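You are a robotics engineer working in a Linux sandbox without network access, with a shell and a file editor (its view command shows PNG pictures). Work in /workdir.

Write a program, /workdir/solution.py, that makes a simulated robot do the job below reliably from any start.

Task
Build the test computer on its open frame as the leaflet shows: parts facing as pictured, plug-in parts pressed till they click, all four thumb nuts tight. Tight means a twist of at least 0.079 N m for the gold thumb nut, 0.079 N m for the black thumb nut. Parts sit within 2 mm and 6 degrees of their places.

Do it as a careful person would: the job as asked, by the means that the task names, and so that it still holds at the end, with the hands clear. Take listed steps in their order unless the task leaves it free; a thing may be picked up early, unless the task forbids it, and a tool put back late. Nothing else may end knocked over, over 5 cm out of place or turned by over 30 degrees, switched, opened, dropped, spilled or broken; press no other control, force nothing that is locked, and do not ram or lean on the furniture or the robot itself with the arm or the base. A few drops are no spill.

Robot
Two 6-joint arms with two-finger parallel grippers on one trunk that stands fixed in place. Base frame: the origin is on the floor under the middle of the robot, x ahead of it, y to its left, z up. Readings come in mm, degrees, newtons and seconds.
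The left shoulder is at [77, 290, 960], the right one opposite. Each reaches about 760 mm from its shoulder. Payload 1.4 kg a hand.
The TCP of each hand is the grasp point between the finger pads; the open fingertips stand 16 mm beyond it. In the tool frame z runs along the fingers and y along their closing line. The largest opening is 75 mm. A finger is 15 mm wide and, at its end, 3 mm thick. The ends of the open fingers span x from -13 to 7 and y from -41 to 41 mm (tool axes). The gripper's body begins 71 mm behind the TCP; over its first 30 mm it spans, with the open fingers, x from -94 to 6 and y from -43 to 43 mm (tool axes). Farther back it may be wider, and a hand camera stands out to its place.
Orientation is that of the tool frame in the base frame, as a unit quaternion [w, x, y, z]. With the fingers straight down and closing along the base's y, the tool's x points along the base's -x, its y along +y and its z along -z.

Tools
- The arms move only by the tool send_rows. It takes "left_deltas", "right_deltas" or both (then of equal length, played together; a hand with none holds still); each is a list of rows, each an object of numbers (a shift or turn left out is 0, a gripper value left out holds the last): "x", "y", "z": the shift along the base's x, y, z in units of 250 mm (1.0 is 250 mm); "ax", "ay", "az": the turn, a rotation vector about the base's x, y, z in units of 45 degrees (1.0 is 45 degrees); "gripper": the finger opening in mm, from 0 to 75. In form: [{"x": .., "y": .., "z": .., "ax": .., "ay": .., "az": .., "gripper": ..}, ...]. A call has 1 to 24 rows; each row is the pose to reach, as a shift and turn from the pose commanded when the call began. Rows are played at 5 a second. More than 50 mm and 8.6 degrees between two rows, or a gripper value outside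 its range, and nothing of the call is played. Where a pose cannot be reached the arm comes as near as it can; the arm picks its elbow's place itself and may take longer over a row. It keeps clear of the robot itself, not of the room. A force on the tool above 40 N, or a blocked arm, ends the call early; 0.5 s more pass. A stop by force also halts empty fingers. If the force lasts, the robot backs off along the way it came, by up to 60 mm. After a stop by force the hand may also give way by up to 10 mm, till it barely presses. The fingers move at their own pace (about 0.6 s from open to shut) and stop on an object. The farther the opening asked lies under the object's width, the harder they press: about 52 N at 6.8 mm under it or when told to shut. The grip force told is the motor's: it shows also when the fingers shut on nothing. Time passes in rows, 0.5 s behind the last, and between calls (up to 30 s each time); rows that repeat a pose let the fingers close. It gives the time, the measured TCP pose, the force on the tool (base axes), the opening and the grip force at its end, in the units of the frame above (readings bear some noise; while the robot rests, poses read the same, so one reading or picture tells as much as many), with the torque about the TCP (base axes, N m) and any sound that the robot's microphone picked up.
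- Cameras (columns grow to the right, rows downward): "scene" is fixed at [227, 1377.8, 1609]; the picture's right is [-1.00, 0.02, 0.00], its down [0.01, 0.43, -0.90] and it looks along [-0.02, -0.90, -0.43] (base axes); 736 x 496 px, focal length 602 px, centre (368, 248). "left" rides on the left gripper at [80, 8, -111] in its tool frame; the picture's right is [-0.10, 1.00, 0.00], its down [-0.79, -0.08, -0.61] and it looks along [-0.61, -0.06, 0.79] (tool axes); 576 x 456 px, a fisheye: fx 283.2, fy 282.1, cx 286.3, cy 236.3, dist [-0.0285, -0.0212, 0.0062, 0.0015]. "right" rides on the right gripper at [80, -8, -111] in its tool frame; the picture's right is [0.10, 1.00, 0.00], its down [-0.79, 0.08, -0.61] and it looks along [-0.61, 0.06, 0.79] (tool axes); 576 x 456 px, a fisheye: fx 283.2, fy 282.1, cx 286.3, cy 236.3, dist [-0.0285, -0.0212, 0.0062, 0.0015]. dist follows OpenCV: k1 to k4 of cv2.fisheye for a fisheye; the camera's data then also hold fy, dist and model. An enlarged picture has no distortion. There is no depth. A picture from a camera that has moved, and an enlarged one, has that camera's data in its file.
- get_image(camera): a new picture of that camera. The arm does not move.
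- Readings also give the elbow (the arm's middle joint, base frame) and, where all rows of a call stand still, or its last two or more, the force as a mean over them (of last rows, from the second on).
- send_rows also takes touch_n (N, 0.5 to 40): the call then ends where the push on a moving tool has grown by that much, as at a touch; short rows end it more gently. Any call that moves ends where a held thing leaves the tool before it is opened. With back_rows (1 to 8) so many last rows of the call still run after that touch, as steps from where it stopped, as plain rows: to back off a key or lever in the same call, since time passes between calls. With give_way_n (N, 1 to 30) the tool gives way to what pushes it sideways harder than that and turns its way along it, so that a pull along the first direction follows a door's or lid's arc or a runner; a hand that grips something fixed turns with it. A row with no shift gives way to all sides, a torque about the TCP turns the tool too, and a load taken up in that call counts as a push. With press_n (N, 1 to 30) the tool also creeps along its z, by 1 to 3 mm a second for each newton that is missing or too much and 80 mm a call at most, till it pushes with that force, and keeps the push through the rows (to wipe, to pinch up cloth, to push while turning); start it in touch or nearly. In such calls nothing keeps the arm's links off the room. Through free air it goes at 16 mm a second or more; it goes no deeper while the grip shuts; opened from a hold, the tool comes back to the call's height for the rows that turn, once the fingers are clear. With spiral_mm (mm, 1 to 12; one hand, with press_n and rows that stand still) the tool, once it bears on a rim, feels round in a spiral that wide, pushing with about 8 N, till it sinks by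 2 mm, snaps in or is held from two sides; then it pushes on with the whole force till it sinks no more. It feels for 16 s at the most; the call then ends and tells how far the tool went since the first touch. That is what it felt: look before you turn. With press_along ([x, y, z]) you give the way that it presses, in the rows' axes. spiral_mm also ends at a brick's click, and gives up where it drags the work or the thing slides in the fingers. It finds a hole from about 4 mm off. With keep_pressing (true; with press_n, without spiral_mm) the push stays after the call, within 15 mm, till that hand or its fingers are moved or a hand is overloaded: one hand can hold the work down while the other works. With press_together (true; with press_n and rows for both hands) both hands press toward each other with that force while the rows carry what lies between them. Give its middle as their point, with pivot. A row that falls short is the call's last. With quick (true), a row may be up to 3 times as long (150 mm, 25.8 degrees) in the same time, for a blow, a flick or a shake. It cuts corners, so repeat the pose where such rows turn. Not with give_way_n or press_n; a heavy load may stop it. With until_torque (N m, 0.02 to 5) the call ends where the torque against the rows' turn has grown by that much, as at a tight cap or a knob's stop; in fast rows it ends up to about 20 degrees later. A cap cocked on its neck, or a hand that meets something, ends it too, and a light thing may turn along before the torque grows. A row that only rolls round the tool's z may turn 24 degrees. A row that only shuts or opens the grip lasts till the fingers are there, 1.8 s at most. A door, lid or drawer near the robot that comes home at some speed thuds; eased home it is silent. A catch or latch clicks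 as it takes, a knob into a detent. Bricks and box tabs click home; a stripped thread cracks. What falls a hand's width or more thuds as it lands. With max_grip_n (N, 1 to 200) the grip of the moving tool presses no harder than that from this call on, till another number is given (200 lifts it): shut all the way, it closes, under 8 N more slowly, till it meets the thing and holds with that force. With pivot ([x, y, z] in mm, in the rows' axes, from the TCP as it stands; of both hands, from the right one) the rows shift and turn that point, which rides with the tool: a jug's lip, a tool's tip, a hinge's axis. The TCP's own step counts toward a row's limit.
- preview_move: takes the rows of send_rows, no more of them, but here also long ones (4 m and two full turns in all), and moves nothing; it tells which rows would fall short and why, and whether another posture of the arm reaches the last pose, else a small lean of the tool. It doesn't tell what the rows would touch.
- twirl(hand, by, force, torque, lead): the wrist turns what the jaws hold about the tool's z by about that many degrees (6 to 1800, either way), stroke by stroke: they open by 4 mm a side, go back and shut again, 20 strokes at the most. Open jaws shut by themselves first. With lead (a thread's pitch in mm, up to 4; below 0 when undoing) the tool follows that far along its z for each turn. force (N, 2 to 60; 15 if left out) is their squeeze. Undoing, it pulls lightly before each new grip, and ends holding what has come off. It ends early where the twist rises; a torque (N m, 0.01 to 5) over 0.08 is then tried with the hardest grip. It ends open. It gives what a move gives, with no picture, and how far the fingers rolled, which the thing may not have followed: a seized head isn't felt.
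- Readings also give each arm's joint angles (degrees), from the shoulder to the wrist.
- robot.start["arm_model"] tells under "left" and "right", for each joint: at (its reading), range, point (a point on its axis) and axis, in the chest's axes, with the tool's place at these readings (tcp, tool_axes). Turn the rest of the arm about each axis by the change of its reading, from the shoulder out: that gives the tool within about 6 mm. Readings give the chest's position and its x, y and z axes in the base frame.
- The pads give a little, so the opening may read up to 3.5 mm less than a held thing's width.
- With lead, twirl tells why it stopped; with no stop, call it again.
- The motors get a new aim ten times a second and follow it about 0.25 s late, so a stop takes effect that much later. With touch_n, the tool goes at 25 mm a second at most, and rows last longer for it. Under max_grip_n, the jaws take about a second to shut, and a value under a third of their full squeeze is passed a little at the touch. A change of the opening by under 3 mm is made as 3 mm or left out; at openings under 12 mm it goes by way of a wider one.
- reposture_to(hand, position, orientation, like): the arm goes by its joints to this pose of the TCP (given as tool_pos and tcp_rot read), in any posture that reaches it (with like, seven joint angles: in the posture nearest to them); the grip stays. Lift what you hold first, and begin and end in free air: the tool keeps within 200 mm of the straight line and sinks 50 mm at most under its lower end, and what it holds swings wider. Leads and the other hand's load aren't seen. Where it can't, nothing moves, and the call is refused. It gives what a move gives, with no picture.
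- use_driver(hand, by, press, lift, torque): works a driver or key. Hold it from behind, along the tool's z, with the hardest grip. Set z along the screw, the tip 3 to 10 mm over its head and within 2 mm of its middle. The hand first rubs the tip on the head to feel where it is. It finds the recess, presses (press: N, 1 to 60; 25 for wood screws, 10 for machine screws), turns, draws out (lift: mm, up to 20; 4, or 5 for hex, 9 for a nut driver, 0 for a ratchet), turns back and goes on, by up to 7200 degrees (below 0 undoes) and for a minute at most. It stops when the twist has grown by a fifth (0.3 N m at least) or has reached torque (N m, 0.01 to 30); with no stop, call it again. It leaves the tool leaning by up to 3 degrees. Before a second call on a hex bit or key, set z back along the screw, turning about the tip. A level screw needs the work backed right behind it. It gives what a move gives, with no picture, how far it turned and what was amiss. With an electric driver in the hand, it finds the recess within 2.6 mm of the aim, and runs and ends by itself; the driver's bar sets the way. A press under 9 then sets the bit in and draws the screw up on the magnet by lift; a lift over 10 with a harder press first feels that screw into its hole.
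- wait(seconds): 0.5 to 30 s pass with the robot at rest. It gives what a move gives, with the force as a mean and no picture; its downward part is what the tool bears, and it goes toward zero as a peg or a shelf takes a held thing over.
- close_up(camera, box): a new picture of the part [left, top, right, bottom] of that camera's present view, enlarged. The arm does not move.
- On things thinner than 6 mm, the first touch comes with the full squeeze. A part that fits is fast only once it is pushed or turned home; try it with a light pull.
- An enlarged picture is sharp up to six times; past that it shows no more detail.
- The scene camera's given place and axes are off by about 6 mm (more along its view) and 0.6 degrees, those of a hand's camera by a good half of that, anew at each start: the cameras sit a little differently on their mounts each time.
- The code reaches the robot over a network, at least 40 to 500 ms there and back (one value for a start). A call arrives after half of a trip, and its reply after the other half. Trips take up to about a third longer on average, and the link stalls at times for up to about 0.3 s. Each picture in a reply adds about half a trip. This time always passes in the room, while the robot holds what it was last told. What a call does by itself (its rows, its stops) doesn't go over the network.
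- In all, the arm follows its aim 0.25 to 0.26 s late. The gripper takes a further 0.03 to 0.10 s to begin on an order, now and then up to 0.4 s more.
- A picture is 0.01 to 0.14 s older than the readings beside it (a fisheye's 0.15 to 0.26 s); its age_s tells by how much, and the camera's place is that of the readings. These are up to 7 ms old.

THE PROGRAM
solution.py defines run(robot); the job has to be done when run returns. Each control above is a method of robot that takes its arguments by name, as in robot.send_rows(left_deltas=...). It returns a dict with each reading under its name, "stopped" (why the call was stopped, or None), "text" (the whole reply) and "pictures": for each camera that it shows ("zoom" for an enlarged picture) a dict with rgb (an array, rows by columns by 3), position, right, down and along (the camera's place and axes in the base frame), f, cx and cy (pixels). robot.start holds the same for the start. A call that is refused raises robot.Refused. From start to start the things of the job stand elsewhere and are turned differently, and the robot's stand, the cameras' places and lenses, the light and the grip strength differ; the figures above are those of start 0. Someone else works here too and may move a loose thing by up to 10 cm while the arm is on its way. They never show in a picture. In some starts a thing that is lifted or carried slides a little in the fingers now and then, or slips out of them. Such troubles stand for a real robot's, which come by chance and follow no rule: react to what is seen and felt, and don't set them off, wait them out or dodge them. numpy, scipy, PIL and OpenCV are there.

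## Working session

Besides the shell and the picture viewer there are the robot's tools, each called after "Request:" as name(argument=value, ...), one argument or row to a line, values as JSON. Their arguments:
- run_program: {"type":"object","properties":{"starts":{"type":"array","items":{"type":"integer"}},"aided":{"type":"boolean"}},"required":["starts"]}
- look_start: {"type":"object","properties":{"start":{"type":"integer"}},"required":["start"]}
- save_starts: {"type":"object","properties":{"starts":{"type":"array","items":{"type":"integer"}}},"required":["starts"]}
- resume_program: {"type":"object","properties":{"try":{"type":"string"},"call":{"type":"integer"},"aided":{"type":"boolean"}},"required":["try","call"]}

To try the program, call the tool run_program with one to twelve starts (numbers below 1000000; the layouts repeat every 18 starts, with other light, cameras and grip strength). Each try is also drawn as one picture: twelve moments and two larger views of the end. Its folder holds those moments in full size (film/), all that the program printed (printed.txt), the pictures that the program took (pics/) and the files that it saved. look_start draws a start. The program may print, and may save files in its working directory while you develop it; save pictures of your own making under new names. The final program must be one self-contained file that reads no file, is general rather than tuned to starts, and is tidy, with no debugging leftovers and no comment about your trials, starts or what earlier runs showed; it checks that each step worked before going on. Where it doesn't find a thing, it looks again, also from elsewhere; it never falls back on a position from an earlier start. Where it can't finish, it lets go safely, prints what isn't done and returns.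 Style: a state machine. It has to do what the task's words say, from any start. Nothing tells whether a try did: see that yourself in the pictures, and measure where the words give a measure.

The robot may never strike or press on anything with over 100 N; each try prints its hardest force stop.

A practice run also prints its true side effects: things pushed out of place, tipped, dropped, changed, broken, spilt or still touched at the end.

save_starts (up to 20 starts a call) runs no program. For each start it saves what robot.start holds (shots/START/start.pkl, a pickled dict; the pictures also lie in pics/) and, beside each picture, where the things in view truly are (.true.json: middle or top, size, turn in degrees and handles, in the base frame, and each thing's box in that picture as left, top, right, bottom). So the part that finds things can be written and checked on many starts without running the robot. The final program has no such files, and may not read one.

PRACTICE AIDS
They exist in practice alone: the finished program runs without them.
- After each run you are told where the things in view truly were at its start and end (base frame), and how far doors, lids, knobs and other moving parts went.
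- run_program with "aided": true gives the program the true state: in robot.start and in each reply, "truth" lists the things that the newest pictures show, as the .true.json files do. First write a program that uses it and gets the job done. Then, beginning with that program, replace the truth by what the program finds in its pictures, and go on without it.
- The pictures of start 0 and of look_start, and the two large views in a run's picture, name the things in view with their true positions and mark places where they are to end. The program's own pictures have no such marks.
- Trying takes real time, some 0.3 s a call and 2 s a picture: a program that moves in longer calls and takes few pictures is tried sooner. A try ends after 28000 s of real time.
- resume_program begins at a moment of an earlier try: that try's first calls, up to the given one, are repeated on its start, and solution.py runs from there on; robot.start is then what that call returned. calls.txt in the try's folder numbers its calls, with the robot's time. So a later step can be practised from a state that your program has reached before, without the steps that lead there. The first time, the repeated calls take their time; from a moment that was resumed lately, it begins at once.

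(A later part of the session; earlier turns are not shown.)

View /tmp/a.png

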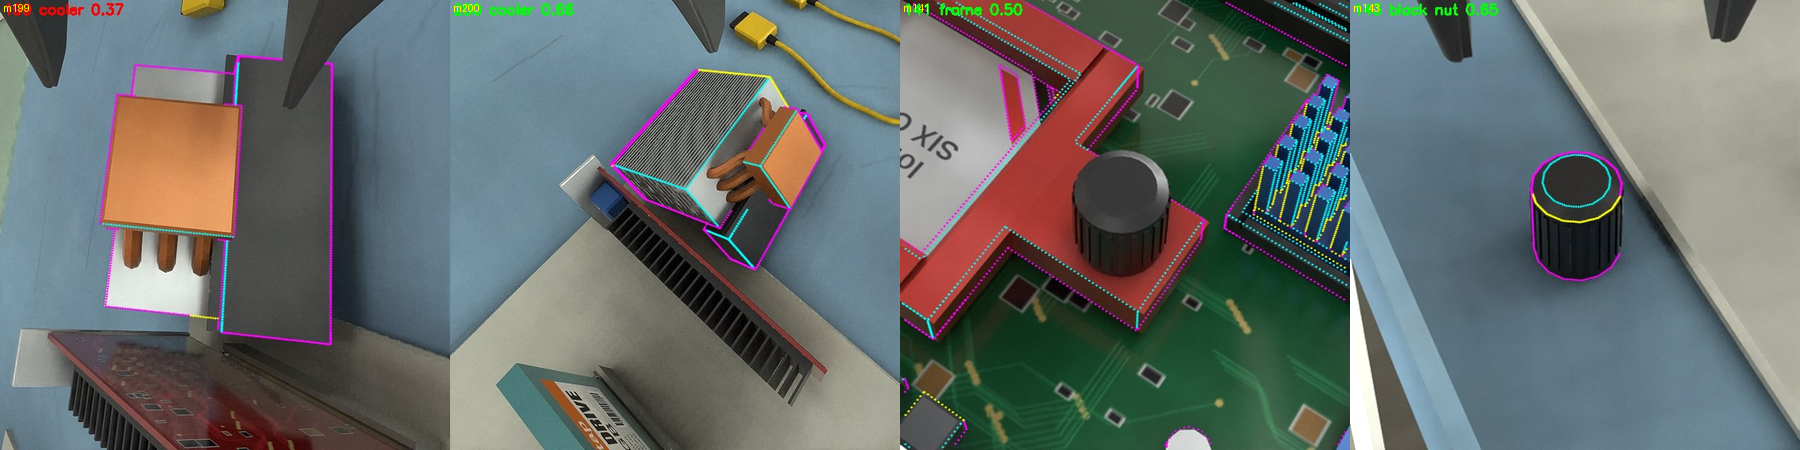

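```bash
cd /workdir; wc -l src/*.py; grep -n "def calibrate" -A48 src/g_sight.py
```

```text
   149 src/a_geom.py
    85 src/b_kin.py
   557 src/c_vision.py
   218 src/d_models.py
   116 src/d_parts.py
   182 src/e_world.py
   269 src/f_arm.py
   477 src/g_sight.py
   554 src/h_plan.py
   261 src/h_slide.py
   788 src/i_skills.py
   295 src/j_job.py
  3951 total
188:    def calibrate(self, arm):
189-        """Learns from the fingers how the camera sits, and from the mat how it tints."""
190-        view = arm.picture()
191-        pixels = np.stack(np.meshgrid(*(np.arange(0, size, 4) for size in view.size)), -1).reshape(-1, 2)
192-        colours = sample(view.rgb, pixels[view.rays(pixels)[:, 2] < -0.5])
193-        mat = colours[likeness(colours, np.array(MAT, float)) > 0.5]
194-        if len(mat) > 200:
195-            arm.gain = arm.gain * MAT / np.median(mat, axis=0)
196-        self.fingers.shape = hand_shape(round(arm.opening, 1))
197-        self.fingers.put(pose(), STILL, arm)
198-        tips = [(x, y * (arm.opening / 2 + 10), z) for x, z in ((7, TIP), (-30, -20)) for y in (-1, 1)]
199-        return self.measure(arm, self.zoom(arm, apply(arm.tool, tips)), self.fingers)
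200-
201-    def orient(self, arm):
202-        """Finds the trays in an arm's first pictures, with the help of the parts stored on them."""
203-        view, board = arm.picture(), self.kinds["mainboard"]
204-        if self.bench.local is None:
205-            arm.oriented = any(self.try_bench(arm, view, pixel) for pixel in self.spots(view, board, board.marks[0], None))
206-            for thing, (_, stored, spread) in zip(self.things, STORED if arm.oriented else ()):
207-                thing.put(self.bench.pose @ stored, variances(spread))
208-            return
209-        for tray in sorted(self.landmarks, key=lambda tray: view.grain(tray.middle)):
210-            view.eye = arm.eye
211-            if self.exposure(view, tray) > 0.75 and view.grain(tray.middle) < 1.7:
212-                arm.oriented |= self.look_at(arm, tray, least=0.55)
213-
214-    def try_bench(self, arm, view, pixel):
215-        """Takes a green patch for the mainboard on its tray, and sees whether that fits."""
216-        stored, before = STORED[0][1], self.belief.covariance.copy()
217-        point = view.on_level(pixel, BENCH_TOP + stored[2, 3])
218-        for thing in (self.bench, *self.landmarks):
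219-            thing.put(pose(point - stored[:3, 3]), STILL)
220-        self.belief.tie(across_sight(view, point) @ arm.calibration.eye_rows(arm.posture, point)[:3], np.eye(2) * 20.0 ** 2)
221-        if not self.look_at(arm, self.landmarks[0], least=0.58):
222-            self.bench.local, self.belief.covariance = None, before
223-            return False
224-        offset = arm.calibration.values[:3] * (1, 1, 0)
225-        for thing in (self.bench, *self.landmarks):
226-            thing.local = shifted(thing.local, -offset)
227-        for each in self.arms:
228-            each.calibration.values[:3] -= offset
229-        return True
230-
231-    # ---- finding things
232-
233-    def ground(self, view):
234-        """For a grid of pixels: the colours expected, and where nothing new can be made out."""
235-        grid = np.stack(np.meshgrid(*(np.arange(0, size, 2) for size in view.size)), -1)
236-        x, y, _ = np.moveaxis(apply(inverse(self.bench.pose), view.on_level(grid, BENCH_TOP + 20)), -1, 0)
```

```bash
cd /workdir; cat src/j_job.py
```

```text
# ------------------------------------------------------------------- the job

class Job:
    """The build as a state machine. Each state is a method that gives the name of the next one."""

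    PATIENCE, PRESSES = 12, 6

    def __init__(self, robot):
        self.robot, self.scene = robot, Scene(robot)
        self.skills = Skills(self.scene)
        self.planner, self.arms = self.skills.planner, self.scene.arms
        self.steps = seats(self.scene.computer)
        self.goal = self.thing = self.move = self.hand = self.berth = self.failed = None
        self.pulls, self.lookouts, self.coaxings, self.examinations, self.start_afresh = 8, -1, 0, 0, False
        self.state, self.troubles, self.searches = "survey", 0, 0
        self.shunned, self.set_aside, self.pressed_again = [], [], []

    def advance(self):
        try:
            self.state = getattr(self, self.state)()
        except Exception as trouble:
            print(f"Trouble in '{self.state}': {trouble}")
            trace("why", trouble, (Trouble, self.robot.Refused))
            self.troubles, self.failed = self.troubles + 1, self.state
            self.state = "recover" if self.troubles < self.PATIENCE else "finish"

    def survey(self):
        for arm in self.arms:
            self.skills.park(arm)
        for arm, outlook in itertools.product(self.arms, OUTLOOKS):
            self.skills.look_from(arm, outlook, first=True)
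        return "choose"

    def choose(self):
        """Takes up the next step of the leaflet, once the frame stands within easy reach."""
        if self.loosened():
            return "press_again"
        if not self.steps:
            return "finish"
        self.goal = self.steps[0]
        if self.scene.computer.local is None or (self.searches < 3 and self.strays()):
            return "search"
        if self.lookouts < 2 * len(NOOKS) - 1 and len(self.scene.placed()) < len(self.scene.things):
            return "search"
        if any(arm.load and (self.start_afresh or not self.pulls and arm.load.name != self.goal.name) for arm in self.arms):
            self.goal = Aside(None)
            return self.decide([])
        self.start_afresh = False
        if self.pulls:
            return "arrange"
        litter = [thing for thing in self.scene.litter() if thing.name != self.goal.name]
        if litter and self.troubles < 4 and not any(arm.load for arm in self.arms):
            self.goal = Aside(None)
            return self.decide(litter)
        things = [thing for thing in self.scene.named(self.goal.name) if thing.local is not None]
        for thing in things:
            if thing.hand is None and not (thing.certain or lies_flat(thing) or self.examinations > 6):
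                self.thing = thing
                return "examine"
            if thing.hand is None and gap(thing.pose, self.skills.place(self.goal))[0] < 9 + self.goal.rim * self.goal.plugged:
                self.thing = thing
                if self.goal.screwed or self.goal.fast:
                    return "accept" if self.goal.fast else "tighten"
                self.goal.align(thing)
                across, heights = self.skills.miss(thing, self.goal)
                if self.goal.plugged and self.goal.holds(norm(across), *heights) and self.goal.presses < self.PRESSES:
                    return "press"
        return self.decide(things) if things else "search"

    def unclicked(self):
        """How many of the fitted plug-in parts have not clicked, or have popped out again."""
        return sum(seat.plugged for seat in self.scene.fitted) - self.scene.ear.clicks

    def loosened(self):
        """Whether a fitted part has popped out and the hands are free to see to it."""
        free = self.scene.computer.local is not None and not any(arm.load for arm in self.arms)
        return free and self.scene.ear.popped is not None and self.unclicked() > 0 and len(self.pressed_again) < 10

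    def strays(self):
        """The things that have gone missing since they were seen."""
        return [thing for thing in self.scene.things if thing.local is None and thing.last is not None]

    def decide(self, things):
        """Plans for the one of some things that is easiest to bring to the goal."""
        held = [arm.load for arm in self.arms if arm.load is not None]
        moves = [(self.planner.plan(thing, self.goal, self.shunned), thing) for thing in held or things]
        self.move, self.thing = min(moves, key=lambda entry: entry[0].cost if entry[0] else np.inf)
        trace("choose", self.thing.name, *((self.move.action, self.move.arm.side, self.move.cost, self.move.opening, (self.move.place @ self.move.grasp)[:3, 2], self.move.place[:3, 3]) if self.move else ()))
        return self.move.action if self.move else "shed" if held else "coax"

    def arrange(self):
        """Clears the way for the frame and plans the next pull at it."""
        computer = self.scene.computer
        self.berth = self.planner.berth() if self.berth is None else self.berth
        lane = self.planner.lane(self.berth, 22.0)
        things = [thing for thing in self.scene.placed() if thing is not computer and self.scene.is_loose(thing)
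                  and lane.distance(apply(thing.pose, thing.shape.corners)).min() <= (-22.0 if thing.shape.radius > 40 else 0.0)]
        if self.planner.remoteness(computer.pose, self.berth) > (25.0 if self.berth[0, 3] < 460 else 12.0) or any(arm.load for arm in self.arms):
            if things and self.troubles < 3 or any(arm.load for arm in self.arms):
                self.goal = Aside(Relief([(lane, pose()), *self.planner.reserved()]))
                return self.decide(things)
            self.move = self.planner.pull(self.berth)
            trace("pull", gap(computer.pose, self.berth), *((self.move.arm.side, self.move.shift, self.move.grasp[:3, 3]) if self.move else ()))
            if self.move is not None:
                self.pulls -= 1
                return "draw"
        self.pulls = 0
        return "choose"

    def draw(self):
        self.skills.draw(self.move)
        return "choose"

    def search(self):
        """Looks round for what is missing: first where a thing was last, then from another place each time."""
        self.searches += 1
        if self.searches > 44:
            raise Trouble(f"no {self.goal.name} is to be seen")
        if self.strays() and self.searches % 12 in (1, 2):
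            self.skills.look_over(self.strays()[0], (0, 50, -50)[self.searches % 3])
        else:
            self.lookouts += 1
            rounds, k = divmod(self.lookouts // 2, len(NOOKS + OUTLOOKS))
            (x, y, z), yaw, pitch = (NOOKS + OUTLOOKS)[k]
            self.skills.look_from(self.arms[self.lookouts % 2], ((x, y - 25 * (rounds % 3), z), yaw + 15 * (rounds % 3), pitch))
        return "choose"

    def examine(self):
        """Finds out which way round the fan stands."""
        self.examinations += 1
        self.skills.examine(self.thing, (30, 0, -30)[self.examinations % 3])
        return "choose"

    def coax(self):
        """Plans for a thing that no grasp fits."""
        self.coaxings += 1
        self.move = Coaxer(self.planner).plan(self.thing) if self.thing.hand is None and self.coaxings < 40 else None
        if self.move is None:
            return "make_room"
        trace("coax", self.thing.name, self.move.action, self.move.arm.side, self.move.cost, self.move.opening, self.move.shift, self.move.place[:3, 3])
        return self.move.action

    def make_room(self):
        """Sets aside the nearest part that hems a thing in."""
        def apart(other):
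            return other.shape.distance(apply(inverse(other.pose) @ self.thing.pose, self.thing.shape.corners)).min()

        others = [other for other in self.scene.placed() if other not in (self.thing, self.scene.computer, *self.set_aside)]
        for other in sorted(others, key=apart) if self.thing.hand is None else ():
            self.move = self.planner.plan(other, Aside(None), self.shunned) if apart(other) < 45 else None
            if self.move is not None:
                self.thing = other
                self.set_aside.append(other)
                return "pick"
        raise Trouble(f"the {self.thing.name} cannot be got hold of")

    def drag(self):
        self.skills.drag(self.move, self.thing)
        return "choose"

    def shove(self):
        self.skills.shove(self.move, self.thing)
        return "choose"

    def tip_up(self):
        self.skills.tip_up(self.move, self.thing)
        return "choose"

    def pick(self):
        self.skills.pick(self.move, self.thing)
        return "choose"

    def put_down(self):
        self.skills.put_down(self.move)
        return "choose"

    def shed(self):
        self.skills.shed(next(arm for arm in self.arms if arm.load))
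        return "choose"

    def hand_over(self):
        self.skills.hand_over(self.move, self.thing)
        return "choose"

    def deliver(self):
        if isinstance(self.goal, Aside):
            return "put_down"
        self.goal.local, self.hand = inverse(self.scene.computer.pose) @ self.move.place, self.move.arm
        if self.goal.screwed:
            self.skills.fasten(self.move, self.goal)
            return "tighten"
        self.goal.presses = 0
        self.skills.fit(self.move, self.goal)
        return "check"

    def tighten(self):
        self.hand = self.skills.tighten(self.thing, self.goal)
        return "check"

    def check(self):
        """A part is done when it is seen in its place and, if it is to, has clicked or got tight."""
        seat = self.goal
        across, low, high = self.skills.inspect(self.hand, self.thing, seat)
        if seat.plugged and not seat.fast and seat.holds(across, low, high) and seat.presses < self.PRESSES:
            weak = seat.forces and seat.hardest < max(seat.forces)
            if seat.name == "fan" and seat.presses == 2:
                self.thing.certain = False
                return "choose"
            return "refit" if weak and low > 4.0 and not seat.presses else "press"
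        if not seat.fast and (across > 2.0 or high > min(2.0, 0.52 * seat.rim) or low + high > seat.rim):
            if across == np.inf:
                self.thing.forget()
            raise Trouble(f"the {self.thing.name} does not sit right")
        return "accept"

    def accept(self):
        self.skills.join(self.thing, self.steps.pop(0))
        self.troubles, self.searches, self.coaxings, self.shunned, self.set_aside = 0, 0, 0, [], []
        return "choose"

    def refit(self):
        self.goal.presses += 1
        self.move = self.planner.plan(self.thing, self.goal)
        if self.move is not None:
            self.hand = self.move.arm
            self.skills.refit(self.move, self.thing, self.goal)
        return "check" if self.thing.local is not None else "choose"

    def press(self):
        if self.loosened():
            return "press_again"
        try:
            self.hand = self.skills.press(self.thing, self.goal)
        finally:
            self.goal.presses += 1
        return "check"

    def press_again(self):
        """Presses the fitted part that is most likely the one that has popped out."""
        def unlikeliness(seat):
            top = apply(self.skills.place(seat), self.scene.fitted[seat].kind.crown)
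            return norm(top - self.scene.ear.popped) + 60.0 * self.pressed_again.count(seat)

        seat = min((seat for seat in self.scene.fitted if seat.plugged), key=unlikeliness)
        seat.presses = min(self.pressed_again.count(seat), 2)
        self.pressed_again.append(seat)
        self.skills.press_again(seat)
        if self.unclicked() <= 0:
            self.pressed_again = []
        return "choose"

    def recover(self):
        """Gets the hands clear and has the next try go another way."""
        if self.move is not None and self.failed in ("pick", "hand_over", "draw"):
            self.shunned.append((self.move.arm, self.move.grasp))
        for arm in self.arms:
            self.skills.get_clear(arm)
            with contextlib.suppress(self.robot.Refused):
                arm.restate()
        self.start_afresh = self.troubles % 2 == 0
        if any(arm.load and not self.scene.look_at(arm, arm.load, SLIDING, SLIPPED, 0.33 + 0.12 * self.start_afresh) for arm in self.arms):
            return "shed"
        lying = self.thing is not None and self.thing.local is not None and self.thing.hand is None
        return "review" if lying and self.failed in ("pick", "drag", "shove", "tip_up", "make_room") else "choose"

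    def review(self):
        """Looks what a mishap has done to a thing and its neighbours. A small thing that nothing fits is made out afresh."""
        self.scene.distrust(self.thing.middle)
        if self.failed == "make_room" and self.thing.shape.radius < 20:
            self.thing.forget()
        self.skills.look_over(self.thing, (0, 40, -40)[self.troubles % 3])
        stubborn = self.failed == "pick" and self.troubles % 3 == 0 and self.thing.local is not None
        return "coax" if stubborn and self.scene.is_loose(self.thing) else "choose"

    def finish(self):
        """Leaves the hands empty and clear of everything."""
        for arm in sorted(self.arms, key=lambda arm: arm.load is None):
                if self.steps:
                    self.skills.get_clear(arm)
                if arm.load is not None:
                    self.skills.lay_down(arm)
                self.skills.park(arm)
        for step in self.steps:
            print(f"Not done: the {step.name}")
        if self.unclicked() > 0:
            print(f"Not done: {self.unclicked()} of the plug-in parts sit in their sockets but were not heard to click home")


def run(robot):
    job = Job(robot)
    while job.state is not None:
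        job.advance()
```

```bash
cd /workdir; sed -n 1,187p src/g_sight.py
```

```text
# --------------------------------------------------------------------- scene

def in_holder(name, height=5.0, axes=None):
    return pose(np.add(RACK_AT, (*HOLDERS[name][:2], height)), axes)


STORED = [("mainboard", pose((0, 0, 21.6)), (1.5, 1.5, 0.3, 0.3, 0.3, 1.0)),
          ("processor", pose((-150, 60, 16)), (4, 4, 0.3, 0.5, 0.5, 7)),
          ("contact frame", pose((-150, -35, 16)), (8, 5, 1.5, 1, 8, 3)),
          ("memory", in_holder("near memory", 4, ry(3.4)), (0.5, 0.5, 0.5, 0.4, 3, 0.4)),
          ("memory", in_holder("far memory", 4, ry(-3.4)), (0.5, 0.5, 0.5, 0.4, 3, 0.4)),
          ("power module", in_holder("power", 4), (0.5, 0.5, 0.5, 2, 0.5, 0.7)),
          ("drive", in_holder("drive", 4), (0.5, 1.0, 0.5, 2, 0.5, 0.7)),
          ("card", in_holder("card", 4), (0.5, 1.0, 0.5, 3, 0.5, 0.5)),
          ("cooler", in_holder("cooler", 4), (1, 1, 0.5, 1, 1, 1)),
          ("fan", in_holder("fan", 44), (1, 1, 0.5, 1, 2, 1))]
LANDMARKS = (("mainboard",), ("memory", "power module", "drive", "card"))
LOOSE = ["frame", "heat sink", "gold nut", "gold nut", "button", "black nut", "black nut"]
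STILL, STANDING = np.zeros((6, 6)), variances((0.1, 0.1, 0.02, 0.02, 0.02, 0.05))
SETTLED, NUDGED = variances((0.8, 0.8, 0.1, 0.2, 0.2, 1.5)), variances((6.0, 6.0, 0.2, 0.1, 0.1, 4.0))
SLIDING, SLIPPED = variances((0.15, 0.05, 0.15, 0.08, 0.3, 0.08)), variances((5.0, 0.7, 5.0, 2.0, 14.0, 2.0))
UNSURE, TOPPLED = variances((1.5, 0.1, 1.5, 0.3, 1.5, 0.3)), variances((3.0, 3.0, 3.0, 6.0, 6.0, 5.0))
SQUARE_TURNS = Rotation.create_group("O").as_matrix()
LYING, TILTED = np.array([1.0, 1.0, 0.3, 0.5, 0.5, 1.0]), np.array([1.0, 1.0, 4.0, 8.0, 8.0, 1.0])


def across_sight(view, point):
    return np.linalg.svd((point - view.eye[:3, 3])[None])[2][1:]


def along_to(origin, ray, height):
    """Where a ray comes to a height."""
    return origin + ray * (height - origin[2]) / ray[2]


def settled(kind, frame, floor):
    """The resting pose into which a thing falls from a pose close to it."""
    best = None
    for rest, k in itertools.product(kind.rests, range(kind.repeats)):
        rest = rest @ pose(axes=rz(360 * k / kind.repeats))
        swing = frame[:3, :3] @ rest[:3, :3].T
        if best is None or swing[2, 2] > best[0]:
            best = swing[2, 2], pose(axes=rz(heading(swing))) @ rest
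    lowest = kind.shape.corners[apply(frame, kind.shape.corners)[:, 2].argmin()]
    return shifted(best[1], np.r_[(apply(frame, lowest) - apply(best[1], lowest))[:2], floor])


class Scene:
    """The bench and all that is on it, kept up to date from the hands' pictures."""

    def __init__(self, robot):
        self.belief, self.ear = Belief(), Ear()
        self.arms = [Arm(robot, side, self.belief, self.ear) for side in ("left", "right")]
        common = np.zeros((6, len(self.belief.covariance)))
        for arm in self.arms:
            common[:, arm.calibration.slot][:, Calibration.STAND] = lever(pose((500, 0, BENCH_TOP)), arm.chain.base).T
        self.belief.covariance += common.T @ variances((40, 40, 8, 0.7, 0.7, 2.5)) @ common
        self.kinds = catalogue()
        self.mat = mat_model()
        self.bench = Thing("bench", Kind(joined([(self.mat, pose()), *trays()]), MAT, 0.0), self.belief)
        stocks = [[(self.kinds[name].shape, stored) for name, stored, _ in STORED if name in names] for names in LANDMARKS]
        self.landmarks = [Thing("tray", Kind(joined([tray, *stock]), TRAY, 0.0), self.belief) for tray, stock in zip(trays(), stocks)]
        self.fingers = Thing("fingers", Kind(hand_shape(75.0), FINGER, 0.0), self.belief)
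        self.things = [Thing(name, self.kinds[name], self.belief) for name in [entry[0] for entry in STORED] + LOOSE]
        self.computer, self.fitted = self.named("frame")[0], {}

    def named(self, name):
        return [thing for thing in self.things if thing.name == name]

    def placed(self):
        return [thing for thing in self.things if thing.local is not None]

    def homes(self, thing):
        return [self.bench.pose @ stored for name, stored, _ in STORED if name == thing.name]

    def grounded(self, thing):
        """A thing's pose, raised out of the mat or tray if it has been measured a little too low."""
        floor = min(self.bare.heights(thing.middle), BENCH_TOP + 4.0)
        return raised(thing.pose, max(floor - apply(thing.pose, thing.shape.corners)[:, 2].min(), 0.0))

    def is_loose(self, thing):
        """Whether a thing is out of the places in the trays."""
        return not any(gap(home, thing.pose)[0] < 25 and lean(thing.pose) < 15 for home in self.homes(thing))

    def litter(self):
        """The parts that lie on the computer without being fitted."""
        return [thing for thing in self.placed() if thing is not self.computer and thing.hand is None
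                and np.all(np.abs(apply(inverse(self.computer.pose), thing.middle)[:2]) < (98, 118))]

    def distrust(self, point):
        """Has the things near a mishap measured anew when they next come into view."""
        for thing in self.placed():
            if thing.hand is None and thing is not self.computer and norm((thing.middle - point)[:2]) < thing.shape.radius + 70:
                self.belief.loosen(thing, SETTLED)
                thing.seen = False

    def bare(self):
        shoulders = Shape([box((100, 166), (-495, 495), (840, 895), None)])
        return Relief([(self.bench.shape, self.bench.pose), (shoulders, pose())])

    def relief(self, *without, extra=()):
        things = [(thing.shape, thing.pose) for thing in self.placed() if thing.hand is None and thing not in without]
        return Relief([*things, *extra], self.bare)

    def scenery(self, *without):
        """Shapes and poses of all that a camera may see."""
        hands = [(hand_shape(round(arm.opening, 1)), arm.tool) for arm in self.arms if self.fingers not in without]
        if any(thing in self.landmarks for thing in without):
            return [(self.mat, self.bench.pose), *hands]
        return [(thing.shape, thing.pose) for thing in [self.bench, *self.placed()]
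                if thing.local is not None and thing not in without] + hands

    # ---- measuring

    def match(self, arm, view, thing, change=STILL):
        """Fits a thing to a picture, as widely as the doubt about it and a change since the last look ask."""
        view.eye = arm.eye
        middle, radius = thing.middle, min(thing.shape.radius, 150.0)
        own = thing.rows(middle)[:, thing.slot]
        rows = thing.rows(middle) - arm.calibration.eye_rows(arm.posture, middle)
        sight = middle - view.eye[:3, 3]
        noise = variances([0.08] * 3 + [math.degrees(0.08 / radius)] * 3) + own @ change @ own.T
        noise[:3, :3] += np.outer(sight, sight) * (0.14 / radius + 1.0 / radius ** 2) ** 2
        match = Match([view], thing.shape, thing.pose, self.belief.doubt(rows) + noise, self.scenery(thing)).solve()
        match.rows, match.change, match.colours = rows, change, match.colouring()
        match.quality = math.sqrt(match.support * match.colours) * (match.count >= 8)
        match.good = match.quality >= np.interp(min(match.doubt, 0.6 * match.moved + 0.5), (1.0, 4.0), (0.3, 0.42)) and match.surprise < 7.0
        return match

    def adopt(self, thing, match):
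        self.belief.loosen(thing, match.change)
        self.belief.learn(match.rows, match.prior, match.twist, match.covariance)

    def measure(self, arm, view, thing, change=STILL, upset=None, least=0.0):
        """Measures a thing that may have moved a little or, if that fits clearly better, a good deal."""
        match = self.match(arm, view, thing, change)
        if upset is not None and (match.quality < 0.62 or match.surprise > 4.0):
            wide = self.match(arm, view, thing, upset)
            match = wide if wide.good and (wide.quality > match.quality + 0.06 or not match.good) else match
        good = match.good and match.quality >= least
        trace("measure", thing.name + "*" * (match.change is upset), match, good, view, self)
        if good and not (thing.hand is arm and thing.seen and match.moved < 0.1):
            self.adopt(thing, match)
            view.eye, thing.seen = arm.eye, True
        return good

    def exposure(self, view, thing, frame=None):
        """The share of a thing that is in a picture and not hidden."""
        points = apply(thing.pose if frame is None else frame, thing.shape.edges.mean(1)[::len(thing.shape.edges) // 60 + 1])
        reach = np.linalg.norm(points - view.eye[:3, 3], axis=1)
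        depth = cast(self.scenery(thing), view.eye[:3, 3], unit(points - view.eye[:3, 3]))[0]
        return np.mean(view.shows(view.project(points)) & (depth > reach - 5))

    def zoom(self, arm, points, margin=10.0):
        """An enlarged picture of some points and their surroundings."""
        lens = arm.lens
        lens.eye = arm.eye
        pixels = lens.project(np.asarray(points))
        low, high = pixels.min(0), pixels.max(0)
        least = max(48.0 * (lens.rays((low + high) / 2) @ lens.eye[:3, 2]) ** 2, 16.0)
        half = min(max((high - low).max() / 2 + margin / lens.grain(np.mean(points, axis=0)), least), 200.0)
        middle = np.clip((low + high) / 2, half + 1, lens.size - half - 1)
        return self.picture(arm, [*(middle - half), *(middle + half)])

    def picture(self, arm, box=None):
        """A new picture, with its exposure and tint set by what is known to be in it."""
        view = arm.picture(box)
        if arm.oriented:
            pixels = np.stack(np.meshgrid(*(np.linspace(4, size - 5, 24) for size in view.size)), -1).reshape(-1, 2)
            _, colour, normal, _ = cast(self.scenery(), view.eye[:3, 3], view.rays(pixels))
            expected, seen = shaded(colour, normal), sample(view.blurred(1.5), pixels)
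            good = ~np.isnan(expected[:, 0]) & (likeness(seen, expected) > 0.25) & view.shows(pixels)
            if good.sum() > 40:
                view.rgb, view.blurs = view.rgb * np.float32(np.median((expected[good] + 5) / (seen[good] + 5), axis=0)), {}
        return view

    def look_at(self, arm, thing, change=STILL, upset=None, least=0.0):
        """Measures a thing in an enlarged picture."""
        doubt = self.belief.doubt(thing.rows(thing.middle) - arm.calibration.eye_rows(arm.posture, thing.middle)) + change
        margin = (8.0 if upset is None else 14.0) + min(1.5 * math.sqrt(np.trace(doubt[:3, :3])), 30.0)
        return self.measure(arm, self.zoom(arm, apply(thing.pose, thing.shape.corners), margin), thing, change, upset, least)

    # ---- getting to know the cameras and the bench
```

```bash
cd /workdir; cat src/h_slide.py; cat q.sh; cat dev/ck.py
```

```text
# ------------------------------------------------- things that no grasp fits

class Chart:
    """The cheapest ways along which a thing can slide from where it lies."""

    STEP = 5

    def __init__(self, thing, relief, arms):
        hull = ConvexHull((apply(thing.pose, thing.shape.corners) - thing.middle)[:, :2])
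        inner, outer = -hull.equations[:, 2].max(), np.linalg.norm(hull.points, axis=1).max()
        floor = max(relief.heights(thing.middle[:2] + 0.8 * hull.points[hull.vertices]).min() - BENCH_TOP, 0.0)
        tall, low, edge = (relief.spaces(*limits)[::self.STEP, ::self.STEP]
                           for limits in ((-np.inf, floor + 6.0), (-np.inf, floor + 2.0), (-1.0, np.inf)))
        self.points = np.moveaxis(np.indices(tall.shape), 0, -1) * self.STEP + Relief.CORNER
        reach = np.min([np.linalg.norm(self.points - arm.chain.base[:2], axis=-1) for arm in arms], axis=0)
        danger = sum(weight * np.maximum(need - space, 0) for weight, need, space in (
            (0.6, outer + 6, tall), (6.0, inner + 2, tall), (0.2, outer + 4, low), (3.0, inner + 2, low),
            (0.5, 45, edge), (8.0, 18, edge), (0.03, reach, 520)))
        index, links = np.arange(tall.size).reshape(tall.shape), []
        for step in itertools.product(range(-2, 3), repeat=2):
            if math.gcd(*step) == 1:
                here, there = index[2:-2, 2:-2].ravel(), np.roll(index, step, (0, 1))[2:-2, 2:-2].ravel()
                worse = np.maximum(danger.flat[there] - danger.flat[here], 0)
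                links.append((self.STEP * norm(step) * (1 + 0.05 * danger.flat[there]) + 4.0 * worse, here, there))
        weights, *ends = map(np.concatenate, zip(*links))
        graph = coo_matrix((weights, ends), (tall.size,) * 2)
        self.costs, self.before = dijkstra(graph, indices=self.cell(thing.middle), return_predecessors=True)
        self.start, self.homeward = thing.middle[:2], min(((arm.chain.base - thing.middle)[:2] for arm in arms), key=norm)

    def cell(self, point):
        cells = np.rint((point[..., :2] - Relief.CORNER) / self.STEP).astype(int)
        return np.ravel_multi_index(tuple(np.moveaxis(cells, -1, 0)), self.points.shape[:2], mode="clip")

    def legs(self, goal):
        """Ends of straight first legs of the way to a point."""
        cells = [self.cell(goal)]
        while self.before[cells[-1]] >= 0:
            cells.append(self.before[cells[-1]])
        way = np.vstack([self.points.reshape(-1, 2)[cells[:0:-1]], goal[:2]])
        straight = [k for k in range(1, len(way)) if norm(way[k] - way[0]) < 130
                    and np.abs((way[:k] - way[0]) @ unit(way[k] - way[0])[::-1].dot(np.diag((1, -1)))).max() < 5.0]
        return [way[k] for k in sorted({math.ceil(share * max(straight, default=0)) for share in (1.0, 0.6, 0.3)})]

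    def inward(self):
        """Ends of short free legs toward the nearer arm, for a thing at the edge of its reach."""
        ends = [(length, self.start + length * unit(self.homeward)) for length in (12.0, 24.0)]
        return [end for length, end in ends if norm(self.homeward) > 660 and self.costs[self.cell(end)] < 1.5 * length + 10]


def tipping_path(flip):
    """Tool poses and forces that roll the flat fan up over a tray's edge, which is the y axis, with x into the tray."""
    contact, tools, forces = np.array([-80.0, 0.0, 11.0]), [], []
    for angle in range(0, 91, 10):
        axes = hand_axes(180, np.interp(angle, (0, 90), (-20, 0))) @ rz(flip)
        tools.append(pose(ry(angle) @ contact - axes @ rz(-flip) @ (2.8 if flip else 6.6, 0, TIP), axes))
        forces.append(-6.0 * unit(ry(angle) @ contact))
    return np.array(tools), np.array(forces)


def pointed(yaw, pitch, roll):
    """The pose of a shut hand whose lowest point is the origin."""
    axes = hand_axes(yaw, pitch) @ rz(roll)
    tips = SHUT_TIPS @ axes.T
    return pose(-tips[tips[:, 2] < tips[:, 2].min() + 0.3].mean(0), axes)


@functools.lru_cache(maxsize=None)
def pointings():
    """Such poses for all ways to hold the hand, each with its roll."""
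    ways = itertools.product(range(-90, 91, 15), (0, 15, 30, 45, 55, 64), (0, 60, -60, 90, -90, 115, -115))
    return [(pointed(*way), way[2]) for way in ways]


class Coaxer:
    """Plans to slide a thing with the fingertips until it can be grasped, or, for the flat fan, tipped up."""

    def __init__(self, planner):
        self.planner, self.scene, self.arms = planner, planner.scene, planner.arms

    def plan(self, thing):
        if not self.scene.is_loose(thing):
            return None
        relief, here = self.scene.relief(thing), self.scene.grounded(thing)
        lying = settled(thing.kind, here, apply(here, thing.shape.corners)[:, 2].min())
        if np.ptp(apply(lying, thing.shape.corners)[:, 2]) > 35:
            return self.shove(thing, relief)
        chart = Chart(thing, relief, self.arms)
        if (lying @ grasps_of(thing.kind).frames)[:, 2, 2].min() < -0.12:
            goal = self.handy_place(thing, here, lying, relief, chart)
            return None if goal is None else self.stroke(thing, relief, chart, goal, 0.0)
        tipping = self.tipping(thing, relief, chart)
        if tipping is None:
            return None
        askew = wrap(heading(tipping.place) - math.degrees(math.atan2(thing.pose[1, 1], thing.pose[0, 1])), 90)
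        depth, along, _ = apply(inverse(tipping.place), thing.middle)
        if -68 < depth < -36 and abs(along) < 9 and abs(askew) < 16:
            return tipping
        goal = apply(tipping.place, (-9 - 40 * np.abs(rz(askew)[0]).sum(), 0, 0))
        return self.stroke(thing, relief, chart, goal, askew)

    def handy_place(self, thing, here, lying, relief, chart):
        """The point nearest along the chart where the thing is easy to grasp, unless it is so where it lies."""
        points, grasps = chart.points[::3, ::3].reshape(-1, 2), grasps_of(thing.kind)
        points = points[np.argsort(chart.costs[chart.cell(points)])][6:1500]
        for part in np.array_split(points, 30) if self.unease(thing, here[None], relief)[0] > 9.5 else ():
            places = np.array([shifted(lying, np.r_[point - thing.middle[:2], 0]) for point in part])
            costs = (self.planner.taking_costs(grasps, places, relief, relief)[0] + grasps.costs).min((1, 2))
            if costs.min() < 9.0:
                return part[np.argmin(costs + chart.costs[chart.cell(part)] / 25)]

    def tipping(self, thing, relief, chart):
        """The move that tips the flat fan up at the best place along the trays' edges."""
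        walls = []
        for tray, frame in trays():
            corners = apply(self.scene.bench.pose @ frame, tray.solids[0].corners[4:])
            for first, last in zip(corners, np.roll(corners, -1, 0)):
                along = unit(last - first)
                axes = np.c_[np.cross(UP, along), -along, UP]
                walls += [pose(first + along * length, axes) for length in np.arange(25, norm(last - first) - 25, 4)]
        walls = np.array(walls)
        lying, standing, near = (relief.heights(placed(walls, sheet(oblong(xs, (-half, half), 0), 2.0))).max(1) - BENCH_TOP
                                 for xs, half in (((-92, -3), 44), ((2, 17), 44), ((2, 25), 54)))
        middles = placed(walls, np.array([[-48.0, 0, 0]]))[:, 0]
        aside = np.abs(np.einsum("ki,ki->k", thing.middle - middles, walls[:, :3, 1]))
        extra = chart.costs[chart.cell(middles)] / 40 + 3.0 * (near > 5) + np.minimum(aside, 12) / 8
        good = (lying < 1) & (standing < 5) & (relief.heights(middles) > BENCH_TOP - 1)
        walls, extra, moves = walls[good], extra[good], []
        for flip, opening in ((0, 40.0), (90, 0.0), (-90, 0.0)):
            tools = tipping_path(flip)[0][::3]
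            path = Grasps([shifted(tools[0], (-25, 0, 0)), *tools], [opening] * 5, np.zeros(5))
            costs = self.planner.standing_costs(path, walls, relief)[0].max(2) + extra[:, None] + abs(flip) / 30
            if np.isfinite(costs).any():
                k, side = np.unravel_index(costs.argmin(), costs.shape)
                moves.append(Move("tip_up", self.arms[side], flip, 0.0, walls[k], opening, costs.min()))
        return min(moves, key=lambda move: move.cost, default=None)

    def touches(self, thing, way, paired):
        """Ways to set the fingertips on a thing's top. Those of a flat hand find little hold there."""
        around = [26.0 * rz(angle)[:, 0] for angle in range(0, 360, 45) if not paired]
        for offset in [-5.0 * way] if thing.shape.radius < 20 else [0 * way, *around]:
            above = thing.middle + offset + 150.0 * UP
            drop = cast([(thing.shape, thing.pose)], above, -UP[None])[0][0]
            for pointing, roll in pointings() if np.isfinite(drop) else ():
                if not paired or thing.name == "fan" and not roll:
                    cost = 0.02 * norm(offset) + 0.05 * abs(np.cross(offset, way)[2]) + 40.0 * (lean(pointing) < 145)
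                    yield shifted(pointing, above - drop * UP), 54.0 * paired, cost - paired

    @staticmethod
    def brink(thing, own, way):
        """Where a thing's top ends, going from its middle in some direction. own: its relief."""
        line = thing.middle + np.outer(np.arange(thing.shape.radius), way)
        heights = own.heights(line)
        return np.c_[line[:, :2], heights][heights > heights.max() - 1.2][-1]

    def rakes(self, thing, own, way):
        """Ways to lay the shut fingers of a flat hand over a thing's far edge."""
        edge, bearing = self.brink(thing, own, -way), math.degrees(math.atan2(-way[1], -way[0]))
        ways = itertools.product(range(-24, 25, 4), (45, 55, 61, 64, 66), (0, 60, -60, 70, -70, 90, -90), (8.0, 6.0, 4.5))
        for aside, pitch, roll, over in ways if abs(bearing) < 100 else ():
            tool = shifted(pointed(bearing + aside, pitch, roll), edge + over * rz(bearing + aside)[:, 0])
            points = GLOVE.at(tool[None], np.zeros(1))[0]
            yield raised(tool, (own.heights(points) - points[:, 2]).max() + 2.0), 0.0, 1.0 + 2.0 * (8.0 - over) + abs(aside) / 15

    def straddles(self, thing, own, way):
        """Ways for a flat hand to set the pad of its upper finger on a thing's near edge, with the lower one beside it."""
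        for angle in range(0, 360, 20) if thing.shape.radius > 30 else ():
            edge = self.brink(thing, own, rz(angle)[:, 0])
            offset = (edge - thing.middle) * (1, 1, 0)
            for pointing, roll in pointings():
                axes, ahead = pointing[:3, :3], unit(pointing[:3, 2] * (1, 1, 0) + 1e-6 * way)
                if abs(roll) == 90 and lean(pointing) < 140 and ahead @ unit(offset) < -0.6:
                    tool = pose(edge + 6.0 * ahead - axes @ (0.3, 10.0 * np.sign(axes[2, 1]), TIP), axes)
                    yield tool, 20.0, 3.0 + 0.08 * abs(np.cross(offset, way)[2]) - 0.03 * offset @ way

    def sweeps(self, thing, own, way):
        """Ways to set the shut fingertips behind a thick thing, so as to push it along."""
        edge = self.brink(thing, own, -way)
        for (pointing, _), space in itertools.product(pointings(), (8.0, 13.0)) if edge[2] > BENCH_TOP + 20 else ():
            yield shifted(pointing, edge - space * way - 11.0 * UP), 0.0, 5.0 + 0.3 * space

    def stroke(self, thing, relief, chart, goal, askew):
        """The best straight slide along the way to a goal, which with two fingertips also turns the thing."""
        whole, own, moves = self.scene.relief(), Relief([(thing.shape, thing.pose)]), []
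        for end in chart.legs(goal) + chart.inward():
            shift = np.r_[end - thing.middle[:2], 0.0]
            way, angle = unit(shift), np.clip(askew, -15 - 0.5 * norm(shift), 15 + 0.5 * norm(shift))
            single = [*self.touches(thing, way, False), *self.rakes(thing, own, way), *self.straddles(thing, own, way)]
            for action, angle, holds in (("drag", angle, list(self.touches(thing, way, True))), ("drag", 0.0, single),
                                         ("shove", 0.0, list(self.sweeps(thing, own, way)))):
                if holds:
                    places = np.array([shifted(turned_about(thing.pose, thing.middle, rz(share * angle)), share * shift)
                                       for share in (0.25, 0.5, 0.75, 1.0)])
                    cost, arm, frame, opening = self.best_hold(thing, Grasps(*zip(*holds)), places, whole, relief)
                    cost -= 12.0 * math.log(norm(shift) + 5) + 0.2 * abs(angle)
                    moves.append(Move(action, arm, frame, 0.0, places[-1], opening, cost, shift + 5.0 * way * (action == "shove")))
        return min((move for move in moves if np.isfinite(move.cost)), key=lambda move: move.cost, default=None)

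    def best_hold(self, thing, holds, places, whole, relief):
        """Cost, arm, pose on the thing and opening of the best of some hand poses with which to slide it through some places."""
        holds.frames = inverse(thing.pose) @ holds.frames
        costs = self.planner.standing_costs(holds, raised(thing.pose, 3.5)[None], whole)[0][0] + holds.costs
        chosen = np.isfinite(costs).any(0)
        costs[:, chosen] += self.planner.standing_costs(holds.some(chosen), places, relief)[0].max(0)
        side, k = np.unravel_index(costs.argmin(), costs.shape)
        return costs.min(), self.arms[side], holds.frames[k], holds.widths[k]

    def walls(self, thing):
        """Points on a thing's steep sides that a fingertip can come down to, each with a way to push there."""
        own, span = Relief([(thing.shape, thing.pose)], self.scene.bare), np.arange(-thing.shape.radius - 10, thing.shape.radius)
        for angle, aside in itertools.product(range(0, 360, 20), span[::9]):
            way = rz(angle)[:, 0]
            line = thing.middle + aside * np.cross(UP, way) + np.outer(span, way)
            heights = own.heights(line)
            steep = heights[3:] - heights[:-3] > 14
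            for k in np.flatnonzero(steep[:-1] & ~steep[1:]):
                for height in {heights[k + 3] - 9.0, np.clip(BENCH_TOP + 22.0, heights[k] + 5.0, heights[k + 3] - 9.0)}:
                    start = np.r_[line[k, :2], height] - 9.0 * way
                    (far,), _, (normal,), _ = cast([(thing.shape, thing.pose)], start, way[None])
                    if far < 20 and normal @ way < -0.75:
                        yield start, start + far * way, way

    def unease(self, thing, places, relief):
        """How hard a thing is to grasp at some places, going by its best few grasps with and without its neighbours."""
        grasps, result = grasps_of(thing.kind), 0.0
        for share, ground in ((1.0, relief), (0.4, self.scene.bare)):
            costs = (self.planner.taking_costs(grasps, places, ground, ground)[0] + grasps.costs).reshape(len(places), -1)
            result += share * np.minimum(np.sort(costs)[:, :3], 16.0).mean(1)
        return result

    def shove(self, thing, relief):
        """The sideways push after which a tall thing is likely to be easiest to grasp."""
        planner, step, pushes = self.planner, 13.0, []
        snags = relief.maps[1].take(relief.cells(apply(thing.pose, thing.kind.skin))) - apply(thing.pose, thing.kind.skin)[:, 2]
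        for start, contact, way in self.walls(thing):
            places = towed(thing, contact, 6 * step * way)
            points = placed(places, thing.kind.skin)
            snag = (relief.maps[1].take(relief.cells(points)) - points[..., 2] - np.maximum(snags, 1.0)).max(1)
            free = (snag < 6.0) & (relief.heights(points).min(1) > BENCH_TOP - 1) & [gap(thing.pose, place)[1] < 55 for place in places]
            places = places[:np.argmin([*free, False])]
            if len(places) >= 2:
                costs = np.convolve(np.r_[22.4, self.unease(thing, places, relief), 22.4], (0.3, 0.5, 0.2), "valid")
                middles = placed(places, thing.shape.middle[None])[:, 0, :2]
                reach = np.min([np.linalg.norm(middles - arm.chain.base[:2], axis=1) for arm in self.arms], axis=0)
                costs += 0.02 * np.abs(reach - 450) + 0.1 * np.maximum(reach - 640, 0)
                costs += np.maximum.accumulate(np.maximum(snag[:len(places)], 0)) + 0.03 * (contact[2] - BENCH_TOP)
                k = costs.argmin()
                pushes.append((costs[k], start, contact - start + (k + 1) * step * way, places[k]))
        whole, moves = self.scene.relief(), []
        hands = Grasps([frame for frame, _ in pointings()], np.zeros(len(pointings())), np.zeros(len(pointings())))
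        for cost, start, shift, place in sorted(pushes, key=lambda push: push[0]):
            costs = np.maximum(*(planner.standing_costs(hands, pose(point)[None], ground)[0][0]
                                 for point, ground in ((start, whole), (start + shift, relief))))
            side, k = np.unravel_index(costs.argmin(), costs.shape)
            if np.isfinite(costs.min()):
                grasp = inverse(thing.pose) @ shifted(hands.frames[k], start)
                moves.append(Move("shove", self.arms[side], grasp, 0.0, place, 0.0, cost + 0.5 * costs.min(), shift))
            if len(moves) == 12:
                break
        return min(moves, key=lambda move: move.cost, default=None)
#!/bin/bash
for r in $@; do echo "#### $r  (swinging $(grep -c swinging runs/$r/printed.txt))"; grep -E "^Trouble|GIVING|^coax|Not |^dragged|^shoved|^drawn|^tipped|heard: (pop|thud|crack)|checkpoint.*(accept|shed|search|press|press_again|refit) |TIME CAP|^END|Error|^hole.* 0\.[0-6][0-9]* [-0-9.]*$" runs/$r/printed.txt | sed 's/; the commanded pose is now the measured one//; s/== checkpoint //; s/ real=[0-9]*//' | awk '{k=$2" "$3" "$4; if($2=="search"){n++; next}; if(n){printf "(%d searches) ",n; n=0}; if($2=="accept"||$2=="press"||$2=="press_again"||$2=="refit") printf "%s; ", $0; else print "\n  " $0}' | grep -v '^$' | cut -c1-420; echo; done
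# offline checkpoint loading: exec(open('dev/ck.py').read()); job=ck('037',171)
import glob,sys,pickle
exec(''.join(open(f).read() for f in sorted(glob.glob('/workdir/src/*.py'))))
exec(open('/workdir/dev/trace.py').read()); exec(open('/workdir/dev/harness.py').read()); TR['dir']='/tmp'
class _R: start={}; Refused=type('Refused',(Exception,),{})
def ck(run,call): return restore(_R(),run,call)[1]
exec(open('/workdir/dev/tools.py').read())
import json
def loadpic(run,name):
    d=json.load(open('/workdir/runs/%s/pics/%s.json'%(run,name))); d['rgb']=np.array(Image.open('/workdir/runs/%s/pics/%s.png'%(run,name)).convert('RGB')); return d
def pics(run): return sorted((os.path.basename(f)[:-5] for f in glob.glob('/workdir/runs/%s/pics/*.json'%run) if 'true' not in f),key=lambda n:int(n.split('_')[0]))
```

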